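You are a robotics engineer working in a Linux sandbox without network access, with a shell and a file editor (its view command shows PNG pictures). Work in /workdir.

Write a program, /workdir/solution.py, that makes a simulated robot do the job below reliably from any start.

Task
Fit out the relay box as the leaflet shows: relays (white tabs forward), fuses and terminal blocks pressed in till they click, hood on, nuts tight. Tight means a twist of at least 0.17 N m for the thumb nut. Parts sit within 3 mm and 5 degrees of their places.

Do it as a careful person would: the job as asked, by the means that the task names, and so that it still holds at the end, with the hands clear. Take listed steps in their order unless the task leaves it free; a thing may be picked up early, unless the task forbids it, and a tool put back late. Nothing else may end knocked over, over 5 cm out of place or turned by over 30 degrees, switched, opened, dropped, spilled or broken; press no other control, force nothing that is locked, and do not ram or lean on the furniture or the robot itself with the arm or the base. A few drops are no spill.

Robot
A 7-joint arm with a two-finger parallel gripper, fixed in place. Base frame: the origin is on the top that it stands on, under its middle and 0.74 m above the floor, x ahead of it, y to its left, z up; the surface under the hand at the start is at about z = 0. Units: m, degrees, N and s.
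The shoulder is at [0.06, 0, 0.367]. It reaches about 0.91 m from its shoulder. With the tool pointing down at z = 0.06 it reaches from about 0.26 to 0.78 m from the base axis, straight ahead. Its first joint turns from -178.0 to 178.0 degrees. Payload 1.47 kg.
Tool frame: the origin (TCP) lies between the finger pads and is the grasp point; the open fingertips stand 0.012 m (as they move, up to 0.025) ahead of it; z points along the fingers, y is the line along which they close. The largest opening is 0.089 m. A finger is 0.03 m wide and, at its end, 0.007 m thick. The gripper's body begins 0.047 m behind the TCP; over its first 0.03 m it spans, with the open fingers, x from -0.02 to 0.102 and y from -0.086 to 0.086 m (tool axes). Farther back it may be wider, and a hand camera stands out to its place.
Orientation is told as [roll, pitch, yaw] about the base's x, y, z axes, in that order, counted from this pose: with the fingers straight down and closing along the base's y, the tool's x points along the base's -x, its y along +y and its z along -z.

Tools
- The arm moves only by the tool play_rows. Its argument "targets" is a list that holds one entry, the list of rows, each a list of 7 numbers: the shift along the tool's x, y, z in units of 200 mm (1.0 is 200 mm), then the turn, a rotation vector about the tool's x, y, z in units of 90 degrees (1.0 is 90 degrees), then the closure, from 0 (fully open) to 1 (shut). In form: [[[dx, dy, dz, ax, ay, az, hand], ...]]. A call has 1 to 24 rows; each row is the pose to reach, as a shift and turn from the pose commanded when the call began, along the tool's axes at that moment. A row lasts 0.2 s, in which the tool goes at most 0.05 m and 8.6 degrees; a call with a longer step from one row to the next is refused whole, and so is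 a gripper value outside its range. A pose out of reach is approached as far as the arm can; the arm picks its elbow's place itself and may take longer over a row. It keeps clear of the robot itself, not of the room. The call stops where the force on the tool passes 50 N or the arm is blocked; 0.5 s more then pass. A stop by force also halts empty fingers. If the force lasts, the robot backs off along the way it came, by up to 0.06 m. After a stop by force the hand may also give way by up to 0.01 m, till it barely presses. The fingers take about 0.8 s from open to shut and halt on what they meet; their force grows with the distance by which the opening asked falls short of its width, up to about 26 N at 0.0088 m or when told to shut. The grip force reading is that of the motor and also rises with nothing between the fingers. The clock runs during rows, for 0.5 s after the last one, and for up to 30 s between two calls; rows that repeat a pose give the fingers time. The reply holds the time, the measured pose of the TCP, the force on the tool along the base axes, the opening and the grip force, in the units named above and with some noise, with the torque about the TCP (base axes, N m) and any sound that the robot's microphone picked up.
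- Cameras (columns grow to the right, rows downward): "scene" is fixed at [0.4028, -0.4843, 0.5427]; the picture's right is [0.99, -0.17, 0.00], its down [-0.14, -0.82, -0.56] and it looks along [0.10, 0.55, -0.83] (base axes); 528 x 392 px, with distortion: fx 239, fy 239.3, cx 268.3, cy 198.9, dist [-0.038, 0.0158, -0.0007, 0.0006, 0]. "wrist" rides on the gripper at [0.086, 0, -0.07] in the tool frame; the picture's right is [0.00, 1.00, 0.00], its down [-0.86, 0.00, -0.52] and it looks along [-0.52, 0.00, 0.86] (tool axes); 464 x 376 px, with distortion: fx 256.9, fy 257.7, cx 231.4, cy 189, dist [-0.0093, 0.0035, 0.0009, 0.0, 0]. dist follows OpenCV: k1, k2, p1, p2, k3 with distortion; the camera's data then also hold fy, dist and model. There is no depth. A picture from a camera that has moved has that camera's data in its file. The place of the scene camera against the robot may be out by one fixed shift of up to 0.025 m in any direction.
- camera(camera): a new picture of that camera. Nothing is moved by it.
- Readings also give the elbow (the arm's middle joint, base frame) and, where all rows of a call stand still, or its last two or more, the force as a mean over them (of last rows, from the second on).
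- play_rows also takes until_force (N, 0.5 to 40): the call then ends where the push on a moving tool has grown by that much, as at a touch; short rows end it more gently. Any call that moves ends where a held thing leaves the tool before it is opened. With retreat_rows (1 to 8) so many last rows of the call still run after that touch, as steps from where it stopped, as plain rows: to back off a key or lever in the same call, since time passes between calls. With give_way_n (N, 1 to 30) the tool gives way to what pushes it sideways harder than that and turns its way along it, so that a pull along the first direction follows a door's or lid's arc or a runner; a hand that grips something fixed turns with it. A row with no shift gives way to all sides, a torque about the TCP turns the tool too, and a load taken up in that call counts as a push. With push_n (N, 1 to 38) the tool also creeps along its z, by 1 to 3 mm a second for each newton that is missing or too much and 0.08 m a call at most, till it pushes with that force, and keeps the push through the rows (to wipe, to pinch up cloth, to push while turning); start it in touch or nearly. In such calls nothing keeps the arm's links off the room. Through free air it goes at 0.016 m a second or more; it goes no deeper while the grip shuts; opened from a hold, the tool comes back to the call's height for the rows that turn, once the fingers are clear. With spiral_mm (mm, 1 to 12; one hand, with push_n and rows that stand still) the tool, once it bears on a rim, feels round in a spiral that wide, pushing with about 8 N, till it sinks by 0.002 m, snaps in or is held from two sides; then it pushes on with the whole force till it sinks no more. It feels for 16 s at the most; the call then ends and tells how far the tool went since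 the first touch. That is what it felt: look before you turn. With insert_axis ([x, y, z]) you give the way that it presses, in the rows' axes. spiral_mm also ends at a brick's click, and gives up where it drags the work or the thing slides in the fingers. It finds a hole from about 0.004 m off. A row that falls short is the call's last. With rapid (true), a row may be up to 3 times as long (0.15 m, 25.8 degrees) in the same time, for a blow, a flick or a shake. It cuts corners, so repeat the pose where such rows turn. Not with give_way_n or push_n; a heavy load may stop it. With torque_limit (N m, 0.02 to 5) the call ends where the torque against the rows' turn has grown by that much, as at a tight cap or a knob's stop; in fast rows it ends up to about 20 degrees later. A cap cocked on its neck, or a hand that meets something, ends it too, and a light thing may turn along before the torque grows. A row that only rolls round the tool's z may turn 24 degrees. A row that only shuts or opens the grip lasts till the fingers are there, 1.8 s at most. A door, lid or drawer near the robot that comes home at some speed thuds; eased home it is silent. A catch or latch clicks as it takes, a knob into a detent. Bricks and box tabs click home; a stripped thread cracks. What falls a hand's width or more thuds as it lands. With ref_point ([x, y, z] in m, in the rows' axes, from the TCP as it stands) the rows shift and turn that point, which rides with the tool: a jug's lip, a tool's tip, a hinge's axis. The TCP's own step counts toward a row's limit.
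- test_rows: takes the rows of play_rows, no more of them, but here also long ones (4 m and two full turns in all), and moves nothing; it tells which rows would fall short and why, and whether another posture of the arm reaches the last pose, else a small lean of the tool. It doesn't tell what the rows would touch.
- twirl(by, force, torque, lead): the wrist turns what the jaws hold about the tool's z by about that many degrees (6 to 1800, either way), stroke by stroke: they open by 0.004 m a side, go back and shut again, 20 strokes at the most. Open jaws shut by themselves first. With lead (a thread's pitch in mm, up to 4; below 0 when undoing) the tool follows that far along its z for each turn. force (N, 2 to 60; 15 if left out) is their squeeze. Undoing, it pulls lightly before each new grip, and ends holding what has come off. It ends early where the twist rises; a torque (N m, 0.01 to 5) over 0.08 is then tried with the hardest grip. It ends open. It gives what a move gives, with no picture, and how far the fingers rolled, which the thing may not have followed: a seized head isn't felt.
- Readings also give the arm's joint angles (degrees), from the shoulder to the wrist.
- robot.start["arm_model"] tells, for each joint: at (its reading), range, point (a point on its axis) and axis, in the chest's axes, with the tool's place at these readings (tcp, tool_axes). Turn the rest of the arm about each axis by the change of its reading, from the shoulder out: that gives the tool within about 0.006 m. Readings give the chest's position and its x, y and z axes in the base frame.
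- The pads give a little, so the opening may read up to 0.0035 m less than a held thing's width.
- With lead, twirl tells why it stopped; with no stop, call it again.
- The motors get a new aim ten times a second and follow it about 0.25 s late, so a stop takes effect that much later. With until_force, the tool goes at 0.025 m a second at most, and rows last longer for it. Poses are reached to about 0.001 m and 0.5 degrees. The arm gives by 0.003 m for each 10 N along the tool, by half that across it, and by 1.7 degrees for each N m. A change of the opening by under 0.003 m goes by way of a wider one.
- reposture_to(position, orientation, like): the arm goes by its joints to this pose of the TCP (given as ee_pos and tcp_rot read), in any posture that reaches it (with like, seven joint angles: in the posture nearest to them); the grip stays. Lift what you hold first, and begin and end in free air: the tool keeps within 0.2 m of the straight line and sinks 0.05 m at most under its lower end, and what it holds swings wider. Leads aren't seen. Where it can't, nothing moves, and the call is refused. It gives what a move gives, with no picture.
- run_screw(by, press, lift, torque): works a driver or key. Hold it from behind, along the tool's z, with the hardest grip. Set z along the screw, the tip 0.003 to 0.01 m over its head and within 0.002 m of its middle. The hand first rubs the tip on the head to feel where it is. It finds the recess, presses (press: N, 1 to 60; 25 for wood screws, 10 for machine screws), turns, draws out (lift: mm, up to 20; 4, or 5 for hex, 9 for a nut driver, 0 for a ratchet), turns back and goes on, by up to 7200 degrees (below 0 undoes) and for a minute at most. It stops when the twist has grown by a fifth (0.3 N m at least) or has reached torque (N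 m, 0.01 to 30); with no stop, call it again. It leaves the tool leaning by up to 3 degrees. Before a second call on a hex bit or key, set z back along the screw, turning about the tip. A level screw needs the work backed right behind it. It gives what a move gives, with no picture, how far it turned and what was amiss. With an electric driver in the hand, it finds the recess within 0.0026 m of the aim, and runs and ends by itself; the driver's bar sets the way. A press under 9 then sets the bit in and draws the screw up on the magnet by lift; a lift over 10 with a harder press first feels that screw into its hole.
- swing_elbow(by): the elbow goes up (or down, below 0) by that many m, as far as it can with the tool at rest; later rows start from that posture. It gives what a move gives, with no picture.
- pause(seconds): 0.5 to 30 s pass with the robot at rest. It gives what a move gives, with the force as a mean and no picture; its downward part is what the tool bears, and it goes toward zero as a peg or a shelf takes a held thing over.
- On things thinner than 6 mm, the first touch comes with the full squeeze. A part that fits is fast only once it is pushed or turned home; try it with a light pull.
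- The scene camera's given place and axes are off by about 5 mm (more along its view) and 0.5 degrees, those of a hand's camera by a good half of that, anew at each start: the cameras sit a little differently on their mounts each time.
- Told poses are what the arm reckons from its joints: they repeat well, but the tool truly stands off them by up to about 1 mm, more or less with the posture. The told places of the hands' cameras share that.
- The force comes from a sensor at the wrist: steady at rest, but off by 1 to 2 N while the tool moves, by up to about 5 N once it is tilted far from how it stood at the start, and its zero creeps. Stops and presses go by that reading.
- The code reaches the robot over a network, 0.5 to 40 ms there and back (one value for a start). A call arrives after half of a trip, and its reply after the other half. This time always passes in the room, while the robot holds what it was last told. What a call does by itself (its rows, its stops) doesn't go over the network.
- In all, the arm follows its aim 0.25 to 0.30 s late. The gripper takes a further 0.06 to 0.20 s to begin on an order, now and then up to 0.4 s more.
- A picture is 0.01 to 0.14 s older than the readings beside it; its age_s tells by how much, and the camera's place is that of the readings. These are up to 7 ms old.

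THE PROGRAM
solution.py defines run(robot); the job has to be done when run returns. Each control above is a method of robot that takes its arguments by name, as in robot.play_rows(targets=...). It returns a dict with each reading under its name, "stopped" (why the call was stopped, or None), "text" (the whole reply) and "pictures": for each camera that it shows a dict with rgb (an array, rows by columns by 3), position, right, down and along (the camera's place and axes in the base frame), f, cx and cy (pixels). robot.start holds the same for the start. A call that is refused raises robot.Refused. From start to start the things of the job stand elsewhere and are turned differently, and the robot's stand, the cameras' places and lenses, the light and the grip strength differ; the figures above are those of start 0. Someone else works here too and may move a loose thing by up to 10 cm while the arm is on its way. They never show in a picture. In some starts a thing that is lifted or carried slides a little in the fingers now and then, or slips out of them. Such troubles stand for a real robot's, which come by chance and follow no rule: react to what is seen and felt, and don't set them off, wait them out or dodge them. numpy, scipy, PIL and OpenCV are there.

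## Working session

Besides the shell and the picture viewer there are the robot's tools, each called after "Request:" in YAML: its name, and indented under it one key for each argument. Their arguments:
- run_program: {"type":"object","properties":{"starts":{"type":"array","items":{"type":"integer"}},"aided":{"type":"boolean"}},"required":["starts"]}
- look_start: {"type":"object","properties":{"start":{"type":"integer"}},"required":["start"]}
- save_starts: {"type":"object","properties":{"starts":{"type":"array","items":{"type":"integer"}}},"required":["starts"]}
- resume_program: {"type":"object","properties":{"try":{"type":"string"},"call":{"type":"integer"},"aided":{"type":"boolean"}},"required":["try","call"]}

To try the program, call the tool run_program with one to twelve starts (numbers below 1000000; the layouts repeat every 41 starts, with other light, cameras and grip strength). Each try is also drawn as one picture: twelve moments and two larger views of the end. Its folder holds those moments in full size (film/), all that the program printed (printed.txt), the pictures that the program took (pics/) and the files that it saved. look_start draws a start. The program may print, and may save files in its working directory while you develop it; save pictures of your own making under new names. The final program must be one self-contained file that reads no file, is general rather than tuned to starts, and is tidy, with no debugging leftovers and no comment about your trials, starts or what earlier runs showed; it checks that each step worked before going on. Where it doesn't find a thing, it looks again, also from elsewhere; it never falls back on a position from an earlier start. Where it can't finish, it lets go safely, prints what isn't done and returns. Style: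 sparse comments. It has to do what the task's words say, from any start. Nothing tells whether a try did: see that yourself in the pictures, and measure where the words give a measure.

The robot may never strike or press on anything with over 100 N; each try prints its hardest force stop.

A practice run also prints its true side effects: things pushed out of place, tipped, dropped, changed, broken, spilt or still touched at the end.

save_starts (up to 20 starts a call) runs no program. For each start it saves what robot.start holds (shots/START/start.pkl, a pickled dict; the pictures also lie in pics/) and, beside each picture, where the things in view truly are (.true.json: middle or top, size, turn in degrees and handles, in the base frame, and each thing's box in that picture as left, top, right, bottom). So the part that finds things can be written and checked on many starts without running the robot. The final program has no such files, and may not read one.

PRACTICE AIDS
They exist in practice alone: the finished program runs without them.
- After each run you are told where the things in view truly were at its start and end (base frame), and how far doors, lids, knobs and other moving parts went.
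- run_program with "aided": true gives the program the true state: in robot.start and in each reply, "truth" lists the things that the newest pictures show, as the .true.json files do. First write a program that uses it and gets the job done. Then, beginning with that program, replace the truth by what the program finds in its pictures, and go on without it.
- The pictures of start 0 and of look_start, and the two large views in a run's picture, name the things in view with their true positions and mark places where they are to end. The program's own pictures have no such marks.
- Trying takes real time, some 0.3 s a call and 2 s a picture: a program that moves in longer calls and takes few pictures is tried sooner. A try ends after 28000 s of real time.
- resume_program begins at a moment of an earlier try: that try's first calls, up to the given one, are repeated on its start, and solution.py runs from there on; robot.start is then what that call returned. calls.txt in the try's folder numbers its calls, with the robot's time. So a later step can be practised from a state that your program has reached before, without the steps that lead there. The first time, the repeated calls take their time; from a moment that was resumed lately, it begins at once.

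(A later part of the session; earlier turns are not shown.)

```bash
cd /workdir && ls && wc -l src/* && cat build.sh
```

```text
__pycache__
a.txt
b.txt
base0.py
box0.pkl
build.sh
cal.pkl
cal1.0.pkl
cal2.2.pkl
cal3.pkl
col.pkl
crop.py
dev
fitbox.py
fitparts.py
keep_016.py
keep_017.py
keep_018.py
layouts.py
lg.py
lib.py
mont.py
parts.pkl
pics
rd.py
runs
shots
solution.py
src
src_old1
start0
stock.pkl
sub.py
survey.py
survey2.py
t_38.py
t_47.py
t_49.py
t_56.py
t_67.py
t_bias.py
t_blk.py
t_board.py
t_cal.py
t_cal2.py
t_col.py
t_crop.py
t_ev.py
t_face.py
t_fing.py
t_geo.py
t_h0.py
t_held.py
t_hit.py
t_hood.py
t_hood2.py
t_ik.py
t_leaf.py
t_leaf2.py
t_leaf3.py
t_part.py
t_pic.py
t_plan.py
t_planner.py
t_ref.py
t_rep.py
t_rep2.py
t_room.py
t_route.py
t_show.py
t_slide.py
t_spot.py
t_stock.py
t_there.py
t_tilts.py
t_white.py
v
vis0.py
  184 src/10_geom.py
  291 src/20_arm.py
  144 src/30_shapes.py
  358 src/40_vision.py
  244 src/50_bench.py
  151 src/60_plan.py
  398 src/70_job.py
 1770 total
#!/bin/bash
# build.sh [dev file ...] : concatenates the sources (and dev add-ons) into solution.py
cd /workdir && cat src/[0-9]*.py "$@" > solution.py && python -m py_compile solution.py && wc -l solution.py
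```

```bash
cd /workdir && cat src/10_geom* src/20_arm*
```

```text
"""Fits out the relay box: relays, fuses, terminal blocks, hood, thumb nuts.

Poses are 4x4 matrices in the base frame, in metres; shapes are given in mm.
"""
import re
from collections import namedtuple
from contextlib import suppress
from itertools import product

import cv2
import numpy as np
from scipy.spatial import ConvexHull
from scipy.spatial.transform import Rotation

MM = 1e-3
UP = np.array([0.0, 0.0, 1.0])
DOWN = np.diag([-1.0, 1.0, -1.0, 1.0])
CORNERS = np.array(list(product((-1, 1), repeat=3)), float)


class Trouble(Exception):
    """A step did not work; the caller may try another way."""


class Mishap(Trouble):
    """A part was moved or slipped, through no fault of the way it was handled."""


# ---------------------------------------------------------------- geometry

def turn(axis, degrees):
    a = np.radians(degrees)
    i, j = {"x": (1, 2), "y": (2, 0), "z": (0, 1)}[axis]
    T = np.tile(np.eye(4), np.shape(a) + (1, 1))
    T[..., i, i] = T[..., j, j] = np.cos(a)
    T[..., j, i] = np.sin(a)
    T[..., i, j] = -np.sin(a)
    return T


def shift(*xyz):
    xyz = np.asarray(xyz[0] if len(xyz) == 1 else xyz, float)
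    T = np.tile(np.eye(4), xyz.shape[:-1] + (1, 1))
    T[..., :3, 3] = xyz
    return T


def nudge(step):
    """The pose for a shift (first three) and a rotation vector (last three)."""
    T = shift(step[..., :3])
    T[..., :3, :3] = Rotation.from_rotvec(step[..., 3:]).as_matrix()
    return T


def offset(A, B):
    """The inverse of nudge, for the pose B as seen from A."""
    D = inv(A) @ B
    return np.concatenate([D[..., :3, 3], Rotation.from_matrix(D[..., :3, :3]).as_rotvec()], -1)


def moved(T, step):
    """Shifts a pose and turns it about its origin, both along the outer axes."""
    out = nudge(step) @ T
    out[..., :3, 3] = T[..., :3, 3] + step[..., :3]
    return out


def motion(A, B):
    """The step that takes A to B by `moved`."""
    rotation = Rotation.from_matrix(B[..., :3, :3] @ A[..., :3, :3].swapaxes(-1, -2))
    return np.concatenate([(B - A)[..., :3, 3], rotation.as_rotvec()], -1)


def inv(T):
    return np.linalg.inv(T)


def apply(T, points):
    return np.asarray(points) @ T[:3, :3].T + T[:3, 3]


def norm(v):
    return np.linalg.norm(v, axis=-1)


def unit(v):
    return v / (norm(v)[..., None] + 1e-12)


def apart(A, B):
    """Distance and angle (degrees) between poses."""
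    cos = ((A[..., :3, :3] * B[..., :3, :3]).sum((-1, -2)) - 1) / 2
    return norm(A[..., :3, 3] - B[..., :3, 3]), np.degrees(np.arccos(np.clip(cos, -1, 1)))


def lean(T):
    return np.degrees(np.arccos(np.clip(T[..., 2, 2], -1, 1)))


def heading(v):
    return np.degrees(np.arctan2(v[..., 1], v[..., 0]))


def level(T, z):
    return shift(T[0, 3], T[1, 3], z) @ turn("z", heading(T[:3, 0]))


def between(A, B, count):
    return A @ nudge(np.linspace(0, 1, count + 1)[1:, None] * offset(A, B))


def about(point, T):
    return shift(point) @ T @ shift(-np.asarray(point))


class Boxes:
    """Oriented boxes: poses T and half sizes."""

    def __init__(self, T, half):
        self.T, self.half = T, half

    @staticmethod
    def of(*spans):
        s = np.array(spans, float).reshape(-1, 3, 2) * MM
        return Boxes(shift(s.mean(2)), np.abs(s[..., 1] - s[..., 0]) / 2)

    def __add__(self, other):
        return Boxes(np.concatenate([self.T, other.T]), np.concatenate([self.half, other.half]))

    def __getitem__(self, index):
        return Boxes(self.T[index], self.half[index])

    def at(self, T):
        return Boxes(T @ self.T, self.half)

    def grown(self, margin):
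        return Boxes(self.T, self.half + margin)

    def corners(self):
        local = CORNERS * self.half[:, None]
        return local @ self.T[:, :3, :3].transpose(0, 2, 1) + self.T[:, None, :3, 3]

    def local(self, points):
        R = self.T[:, :3, :3]
        flat = np.reshape(points, (-1, 3)) @ R.transpose(1, 0, 2).reshape(3, -1)
        return flat.reshape(np.shape(points)[:-1] + (len(R), 3)) - np.einsum("mi,mij->mj", self.T[:, :3, 3], R)

    def distance(self, points):
        return norm(np.maximum(np.abs(self.local(points)) - self.half, 0))

    def hide(self, eye, points):
        """Whether a box lies between the eye and each point."""
        a, b = self.local(eye), self.local(points)
        d = np.where(np.abs(b - a) < 1e-9, 1e-9, b - a)
        t0, t1 = (-self.half - a) / d, (self.half - a) / d
        enter, leave = np.minimum(t0, t1).max(-1), np.maximum(t0, t1).min(-1)
        return ((enter < leave) & (enter < 1) & (leave > 0)).any(-1)

    def gap(self, poses, others, cap=0.01):
        """Least separation (below 0: overlap) from the others, for each pose of these boxes."""
        poses = np.reshape(poses, (-1, 4, 4))
        if len(poses) > 400:
            return np.concatenate([self.gap(poses[i:i + 400], others, cap) for i in range(0, len(poses), 400)])
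        result = np.full(len(poses), float(cap))
        if not len(poses):
            return result
        T = poses[:, None] @ self.T
        k, n, m = np.nonzero(others.distance(T[..., :3, 3]) - norm(self.half)[:, None] < cap)
        A, B, a, b = T[k, n], others.T[m], self.half[n], others.half[m]
        R = A[:, :3, :3].transpose(0, 2, 1) @ B[:, :3, :3]
        t = np.einsum("pi,pij->pj", B[:, :3, 3] - A[:, :3, 3], A[:, :3, :3])
        Q = np.abs(R)
        sep = np.maximum((np.abs(t) - a - np.einsum("pij,pj->pi", Q, b)).max(1),
                         (np.abs(np.einsum("pi,pij->pj", t, R)) - b - np.einsum("pij,pi->pj", Q, a)).max(1))
        for i, j in product(range(3), repeat=2):
            i1, i2, j1, j2 = (i + 1) % 3, (i + 2) % 3, (j + 1) % 3, (j + 2) % 3
            s = (np.abs(t[:, i2] * R[:, i1, j] - t[:, i1] * R[:, i2, j])
                 - a[:, i1] * Q[:, i2, j] - a[:, i2] * Q[:, i1, j] - b[:, j1] * Q[:, i, j2] - b[:, j2] * Q[:, i, j1])
            length = np.sqrt(np.maximum(1 - R[:, i, j] ** 2, 1e-12))
            sep = np.where(length > 0.02, np.maximum(sep, s / length), sep)
        np.minimum.at(result, k, sep)
        return result


# ---------------------------------------------------------------- the robot

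WIDEST = 0.0887
BACK = 0.04
STAND = Boxes.of((-175, 140, -130, 220, 68, 102), (-115, 115, -50, 50, 0, 70), (-50, 50, -115, 115, 0, 70),
                 (-90, 90, -90, 90, 0, 70), (-130, -60, 138, 208, 100, 1400))
LOW = Boxes.of((-2000, 2000, -2000, 2000, -100, 38))
COLUMN = Boxes.of((5, 115, -55, 55, 100, 300), (-5, 125, -65, 65, 100, 115), (-15, 135, -75, 75, 300, 420))
BODY = (Boxes.of((-23, 23, -58, 58, -80, -47), (-31, 31, -57, 57, -120, -80), (-40, 40, -58, 55, -200, -120),
                 (-64, -30, -19, 19, -129, -88), (30, 85, -7, 7, -135, -95))
        + Boxes.of((-16, 16, -17, 17, -32, 1)).at(shift(0.086, 0, -0.07) @ turn("y", -31)))


def fingertip(width):
    """How far the fingertips stand ahead of the TCP at this opening."""
    return np.sqrt(0.055 ** 2 - (width / 2 - 0.009) ** 2) - 0.030


def fingers(width, inner=None):
    """Both fingers (pads first), swept from the opening `inner` to `width`."""
    a, b, z = (width if inner is None else inner) / 2 / MM, width / 2 / MM, fingertip(width) / MM
    return Boxes.of(*[(-x, x, s * a, s * (b + thick), z - back, z - front)
                      for x, thick, front, back in ((15.5, 6.6, 0, 9), (15.5, 9.5, 9, 44), (10.5, 14, 9, 24),
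                                                    (10.5, 15.5, 24, 44), (18, 21, 42, 56), (18, 38, 54, 66),
                                                    (12, 54, 62, 92))
                      for s in (-1, 1)])


def hand(width, inner=None):
    """The hand with the margins that it needs."""
    f = fingers(width, inner)
    return f[:8].grown(0.6 * MM) + f[8:].grown(2 * MM) + BODY.grown(4 * MM)


def backed(tool, way=BACK):
    return tool @ shift(0, 0, -way)


def raised(tool, way=BACK):
    return shift(0, 0, way) @ tool


def lifted(tool):
    return shift(unit(UP - tool[:3, 2]) * BACK) @ tool


class Chain:
    """Kinematics of the arm, whose axes run z, y, z, y, z, y, z when it stands straight up."""

    def __init__(self, model, chest):
        points, axes = np.array(model["point"]), unit(np.array(model["axis"]))
        tool = shift(model["tcp"])
        tool[:3, :3] = np.array(model["tool_axes"]).T
        for i in range(6, -1, -1):
            back = about(points[i], nudge(np.r_[0, 0, 0, -axes[i] * np.radians(model["at"][i])]))
            points[i + 1:] = apply(back, points[i + 1:])
            tool = back @ tool
        tool[:3, :3] = np.round(tool[:3, :3])
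        self.points, self.tool = points + chest, shift(chest) @ tool
        self.range = np.array(model["range"])

    def links(self, q):
        T, out = np.eye(4), []
        for i, axis in enumerate("zyzyzyz"):
            T = T @ about(self.points[i], turn(axis, q[..., i]))
            out.append(T)
        return out

    def pose(self, q):
        return self.links(q)[6] @ self.tool

    def gap(self, q, obstacles):
        """Clearance of the forearm and wrist from the obstacles, and of the hand from the upper arm."""
        L, P = self.links(q), self.points
        at = lambda i, p: L[i][..., :3, :3] @ p + L[i][..., :3, 3]
        side = np.array([0, 0.04, 0])
        balls = [(at(3, P[3]), 0.095), (at(5, P[5] + side), 0.055), (at(5, P[5] - side), 0.055),
                 (at(5, P[6]), 0.048), (at(5, P[6] - 0.06 * UP), 0.05), (at(5, P[6] - 0.11 * UP), 0.05)]
        balls += [(at(3, P[4] - d * UP), 0.058) for d in (0.07, 0.14, 0.21, 0.28)]
        gap = np.min([obstacles.distance(c).min(-1) - r for c, r in balls], 0)
        for p, r in (((0.097, 0, -0.088), 0.025), ((0, 0, -0.1), 0.06), ((0, 0, -0.01), 0.04)):
            c = at(6, apply(self.tool, p))
            for u in (0.3, 0.6, 0.9):
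                gap = np.minimum(gap, norm(c - at(2, P[1] + u * (P[3] - P[1]))) - r - 0.065)
            for d in (0.08, 0.16, 0.24):
                gap = np.minimum(gap, norm(c - at(3, P[4] - d * UP)) - r - 0.055)
        return gap

    def postures(self, poses):
        """All elbow-out solutions over a grid of the last joint, and what each costs."""
        S, E, W, F = self.points[[1, 3, 5, 6]]
        q7 = np.tile(np.arange(-170, 171, 4.0), 2)
        flip = np.arange(len(q7)) >= len(q7) / 2
        L6 = (poses @ inv(self.tool))[:, None] @ about(F, turn("z", -q7))
        d = L6[..., :3, :3] @ W + L6[..., :3, 3] - S
        a, b = E - S, W - E
        cos = (norm(d) ** 2 - a @ a - b @ b) / (2 * norm(a) * norm(b))
        straight = np.degrees(np.arctan2(a[0], a[2]) - np.arctan2(b[0], b[2]))
        q4 = straight + np.degrees(np.arccos(np.clip(cos, -1, 1)))
        back = turn("y", -q4)[..., :3, :3]
        v = back @ a + b
        y6 = L6[..., :3, 1]
        sin = -(d * y6).sum(-1) / v[..., 0]
        q5 = np.degrees(np.arcsin(np.clip(sin, -1, 1)))
        q5 = np.where(flip, (360 - q5) % 360 - 180, q5)
        R5 = turn("z", q5)[..., :3, :3]

        def frame(u, w):
            u, n = unit(u), unit(np.cross(u, w))
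            return np.stack([u, n, np.cross(u, n)], -1)
        R4 = frame(d, y6) @ frame(v, R5[..., 1]).swapaxes(-1, -2)
        R6, R3 = (R4 @ R5).swapaxes(-1, -2) @ L6[..., :3, :3], R4 @ back
        q6 = np.degrees(np.arctan2(R6[..., 0, 2], R6[..., 2, 2]))
        s = np.where(R3[..., 2, 0] > 0, -1, 1)
        q1 = heading(s[..., None] * R3[..., 2])
        q3 = np.degrees(np.arctan2(s * R3[..., 2, 1], -s * R3[..., 2, 0]))
        q = np.stack([q1, s * lean(R3), q3, q4, q5, q6, q7 + 0 * q1], -1)
        room = np.minimum(q - self.range[:, 0], self.range[:, 1] - q)
        elbow = (R3 @ a) * [1, 1, 0]
        aside = np.abs(np.cross(unit(d * [1, 1, 0]), elbow)[..., 2])
        cost = ((aside / 0.12) ** 2 + (np.maximum(20 - room, 0) ** 2).sum(-1) / 150 + (q5 / 130) ** 2
                + (np.maximum(straight + 25 - q4, 0) / 10) ** 2 + (np.maximum(np.abs(q6) - 105, 0) / 15) ** 2
                + np.maximum(0.1 - (R3 @ a)[..., 2], 0) * 20)
        good = (np.abs(sin) <= 1) & (q4 > straight + 7) & (cos > -1) & (room.min(-1) > 1.5)
        return q, np.where(good, cost, np.inf)

    def solve(self, poses, near=None, pull=1.0):
        """The best posture for each pose, and its cost (inf where there is none)."""
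        poses = np.reshape(poses, (-1, 4, 4))
        best, costs = np.zeros((len(poses), 7)), np.zeros(len(poses))
        for i in range(0, len(poses), 200):
            q, cost = self.postures(poses[i:i + 200])
            if near is not None:
                way = np.abs(q - near)
                cost = cost + pull * (way.max(-1) / 120 + way.sum(-1) / 400)
            pick = np.arange(len(q)), cost.argmin(1)
            best[i:i + 200], costs[i:i + 200] = q[pick], cost[pick]
        return best, costs


class Arm:
    """Motion. Keeps the commanded pose, since rows count from it."""

    def __init__(self, robot):
        self.robot, self.heard = robot, ""
        self.chain = Chain(robot.start["arm_model"], np.array(robot.start["chest position"]))
        self.read(robot.start)
        self.aim = self.pose.copy()
        self.closure = float(np.clip(1 - self.width / WIDEST, 0, 1))
        self.load = Boxes.of()

    def read(self, reply):
        self.reply = reply
        self.pose = shift(reply["ee_pos"])
        self.pose[:3, :3] = Rotation.from_euler("xyz", reply["tcp_rot"], degrees=True).as_matrix() @ DOWN[:3, :3]
        self.joints = np.array(reply["joint angles"], float)
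        self.width = reply["gripper_width"]
        self.stopped = reply["stopped"]
        self.heard += str(reply.get("heard") or "")

    def call(self, name, **arguments):
        try:
            self.read(getattr(self.robot, name)(**arguments))
        except self.robot.Refused as refusal:
            raise Trouble(f"{name} was refused: {refusal}") from None

    def rows(self, poses):
        steps = offset(self.aim, np.array(poses)) / np.repeat([0.2, np.pi / 2], 3)
        return [[[*map(float, step), self.closure] for step in steps]]

    def play(self, poses, **options):
        start = self.aim
        self.call("play_rows", targets=self.rows(poses), **options)
        way, angle = apart(self.pose, poses[-1])
        if self.stopped and "row's line" in self.stopped:
            line = np.concatenate([start[None], between(start, poses[-1], 400)])
            self.aim = line[np.argmin(apart(line, self.pose)[0] + 1e-4 * apart(line, self.pose)[1])]
        elif self.stopped or "push_n" in options or "give_way_n" in options or way > 0.004 or angle > 2:
            self.aim = self.pose.copy()
        else:
            self.aim = poses[-1].copy()

    def line(self, goal, step=0.03, settle=0, **options):
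        """Goes straight; tells whether it arrived."""
        way, angle = apart(self.aim, goal)
        poses = [*between(self.aim, goal, int(max(way / step, angle / 7.5)) + 1)] + [goal] * settle
        for i in range(0, len(poses), 24):
            self.play(poses[i:i + 24], **options)
            if self.stopped:
                return False
        way, angle = apart(self.pose, goal)
        return way < 0.003 and angle < 2

    def grip(self, width):
        closure = float(np.clip(1 - width / WIDEST, 0, 1))
        if closure != self.closure:
            self.closure = closure
            self.play([self.aim])

    def swing(self, pose, q):
        """Goes by the joints or, where that is refused, by rows along the same curve; tells whether it arrived."""
        rpy = Rotation.from_matrix((pose @ DOWN)[:3, :3]).as_euler("xyz", degrees=True)
        self.stopped = None
        with suppress(Trouble):
            self.call("reposture_to", position=pose[:3, 3].tolist(), orientation=rpy.tolist(), like=q.tolist())
            arrived = not self.stopped and apart(self.pose, pose)[0] < 0.004
            self.aim = (pose if arrived else self.pose).copy()
            return arrived
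        curve = self.chain.pose(np.linspace(self.joints, q, 400))
        curve = moved(curve, np.linspace(motion(curve[0], self.aim), motion(curve[-1], pose), 400))
        way, angle = apart(curve[:-1], curve[1:])
        rows = np.cumsum(np.maximum(way / 0.035, angle / 6)).astype(int)
        poses = [*curve[1:-1][np.diff(rows) > 0], pose, pose]
        for i in range(0, len(poses), 24):
            if "would fall short" in self.robot.test_rows(targets=self.rows(poses[i:i + 24]))["text"]:
                return False
            self.play(poses[i:i + 24])
            if self.stopped or apart(self.aim, poses[i:i + 24][-1])[0] > 0.004:
                return False
        return True

    def outline(self):
        return hand(self.width) + self.load

    def route(self, goal, posture, obstacles, refused):
        """Legs (pose, posture or None for a straight one) that keep clear of the obstacles."""
        chain, shape = self.chain, self.outline()
        room = shape.gap([self.aim, goal], obstacles, 0.02).min()
        need = min(room / 2, room - MM)
        arm_need = min(0.01, chain.gap(np.array([self.joints, posture]), obstacles).min() - 0.005)

        def sweeps(q0, q1):
            if any(np.abs(np.r_[q0, q1] - pair).max() < 8 for pair in refused):
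                return False
            q = np.linspace(q0, q1, int(np.abs(q1 - q0).max() / 3) + 3)
            T = chain.pose(q)
            p, a, b = T[:, :3, 3], T[0, :3, 3], T[-1, :3, 3]
            foot = a + np.clip((p - a) @ (b - a) / (norm(b - a) ** 2 + 1e-9), 0, 1)[:, None] * (b - a)
            return (norm(p - foot).max() < 0.18 and p[:, 2].min() > min(a[2], b[2]) - 0.04
                    and shape.gap(T, obstacles + LOW, 0.02).min() > max(need, 0.012) and chain.gap(q, obstacles).min() > arm_need)

        def gates(pose, q):
            """Poses in free air from which a straight move leads to this one."""
            found, outward = [(pose, q)], unit((pose[:3, 3] - chain.points[0]) * [1, 1, 0])
            shifted = [shift(away * outward + max(height - pose[2, 3], 0) * UP) @ pose
                       for height, away in ((0.13, 0), (0.18, 0), (0.15, 0.07), (0.24, 0), (0.22, 0.12), (0.08, 0.12), (0.32, 0.04))]
            bent = [chain.pose(q + [0, shoulder, 0, elbow, 0, 0, 0]) for shoulder, elbow in ((-15, 0), (0, -15), (-15, -15), (0, -30))]
            for T in shifted[:3] + [backed(pose, 0.06)] + bent + shifted[3:]:
                (near,), (cost,) = chain.solve(T, q, 20)
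                if (T[2, 3] > pose[2, 3] + 0.01 and cost < 35 and chain.gap(near, obstacles) > arm_need
                        and shape.gap(between(pose, T, 10), obstacles, 0.02).min() > need):
                    found.append((T, near))
            return found

        way, angle = apart(self.aim, goal)
        if angle < 40 and way < 0.2 and np.abs(posture - self.joints).max() < 45 and not refused:
            if shape.gap(between(self.aim, goal, 12), obstacles, 0.02).min() > need:
                return [(goal, None)]
        pairs = sorted(product(enumerate(gates(self.aim, self.joints)), enumerate(gates(goal, posture))),
                       key=lambda pair: pair[0][0] + pair[1][0])
        for detour in [None, *product((0.5, 0.1, 0.9), ((0, 125, 55), (15, 110, 60), (-10, 110, 50)))]:
            for (i, (a, qa)), (j, (b, qb)) in pairs[::1 if detour is None else 3]:
                path = [qa, qb]
                if detour:
                    share, (shoulder, elbow, wrist) = detour
                    bearing = heading((a + share * (b - a))[:3, 3] - chain.points[0])
                    path.insert(1, np.array([bearing, shoulder, 0, elbow, 0, wrist, qa[6] + share * (qb[6] - qa[6])]))
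                if all(sweeps(q0, q1) for q0, q1 in zip(path, path[1:])):
                    return [(a, None)] * (i > 0) + [(chain.pose(q), q) for q in path[1:-1]] + [(b, qb)] + [(goal, None)] * (j > 0)
        raise Trouble("no clear way")

    def travel(self, goal, posture, obstacles):
        """Goes through free air to a pose."""
        refused = []
        for _ in range(16):
            legs = self.route(goal, posture, obstacles, refused)
            swings = sum(q is not None for _, q in legs)
            whole = swings == 0 or swings == 1 and legs[0][1] is not None
            for pose, q in legs if whole else legs[:1]:
                pair = np.zeros(14) if q is None else np.r_[self.joints, q]
                arrived = self.line(pose, 0.04, settle=1) if q is None else self.swing(pose, q)
                if self.stopped:
                    raise (Mishap if "left the tool" in self.stopped else Trouble)(self.stopped)
                if not arrived:
                    refused.append(pair)
                    break
            if whole and arrived:
                return
        raise Trouble("no clear way")
```

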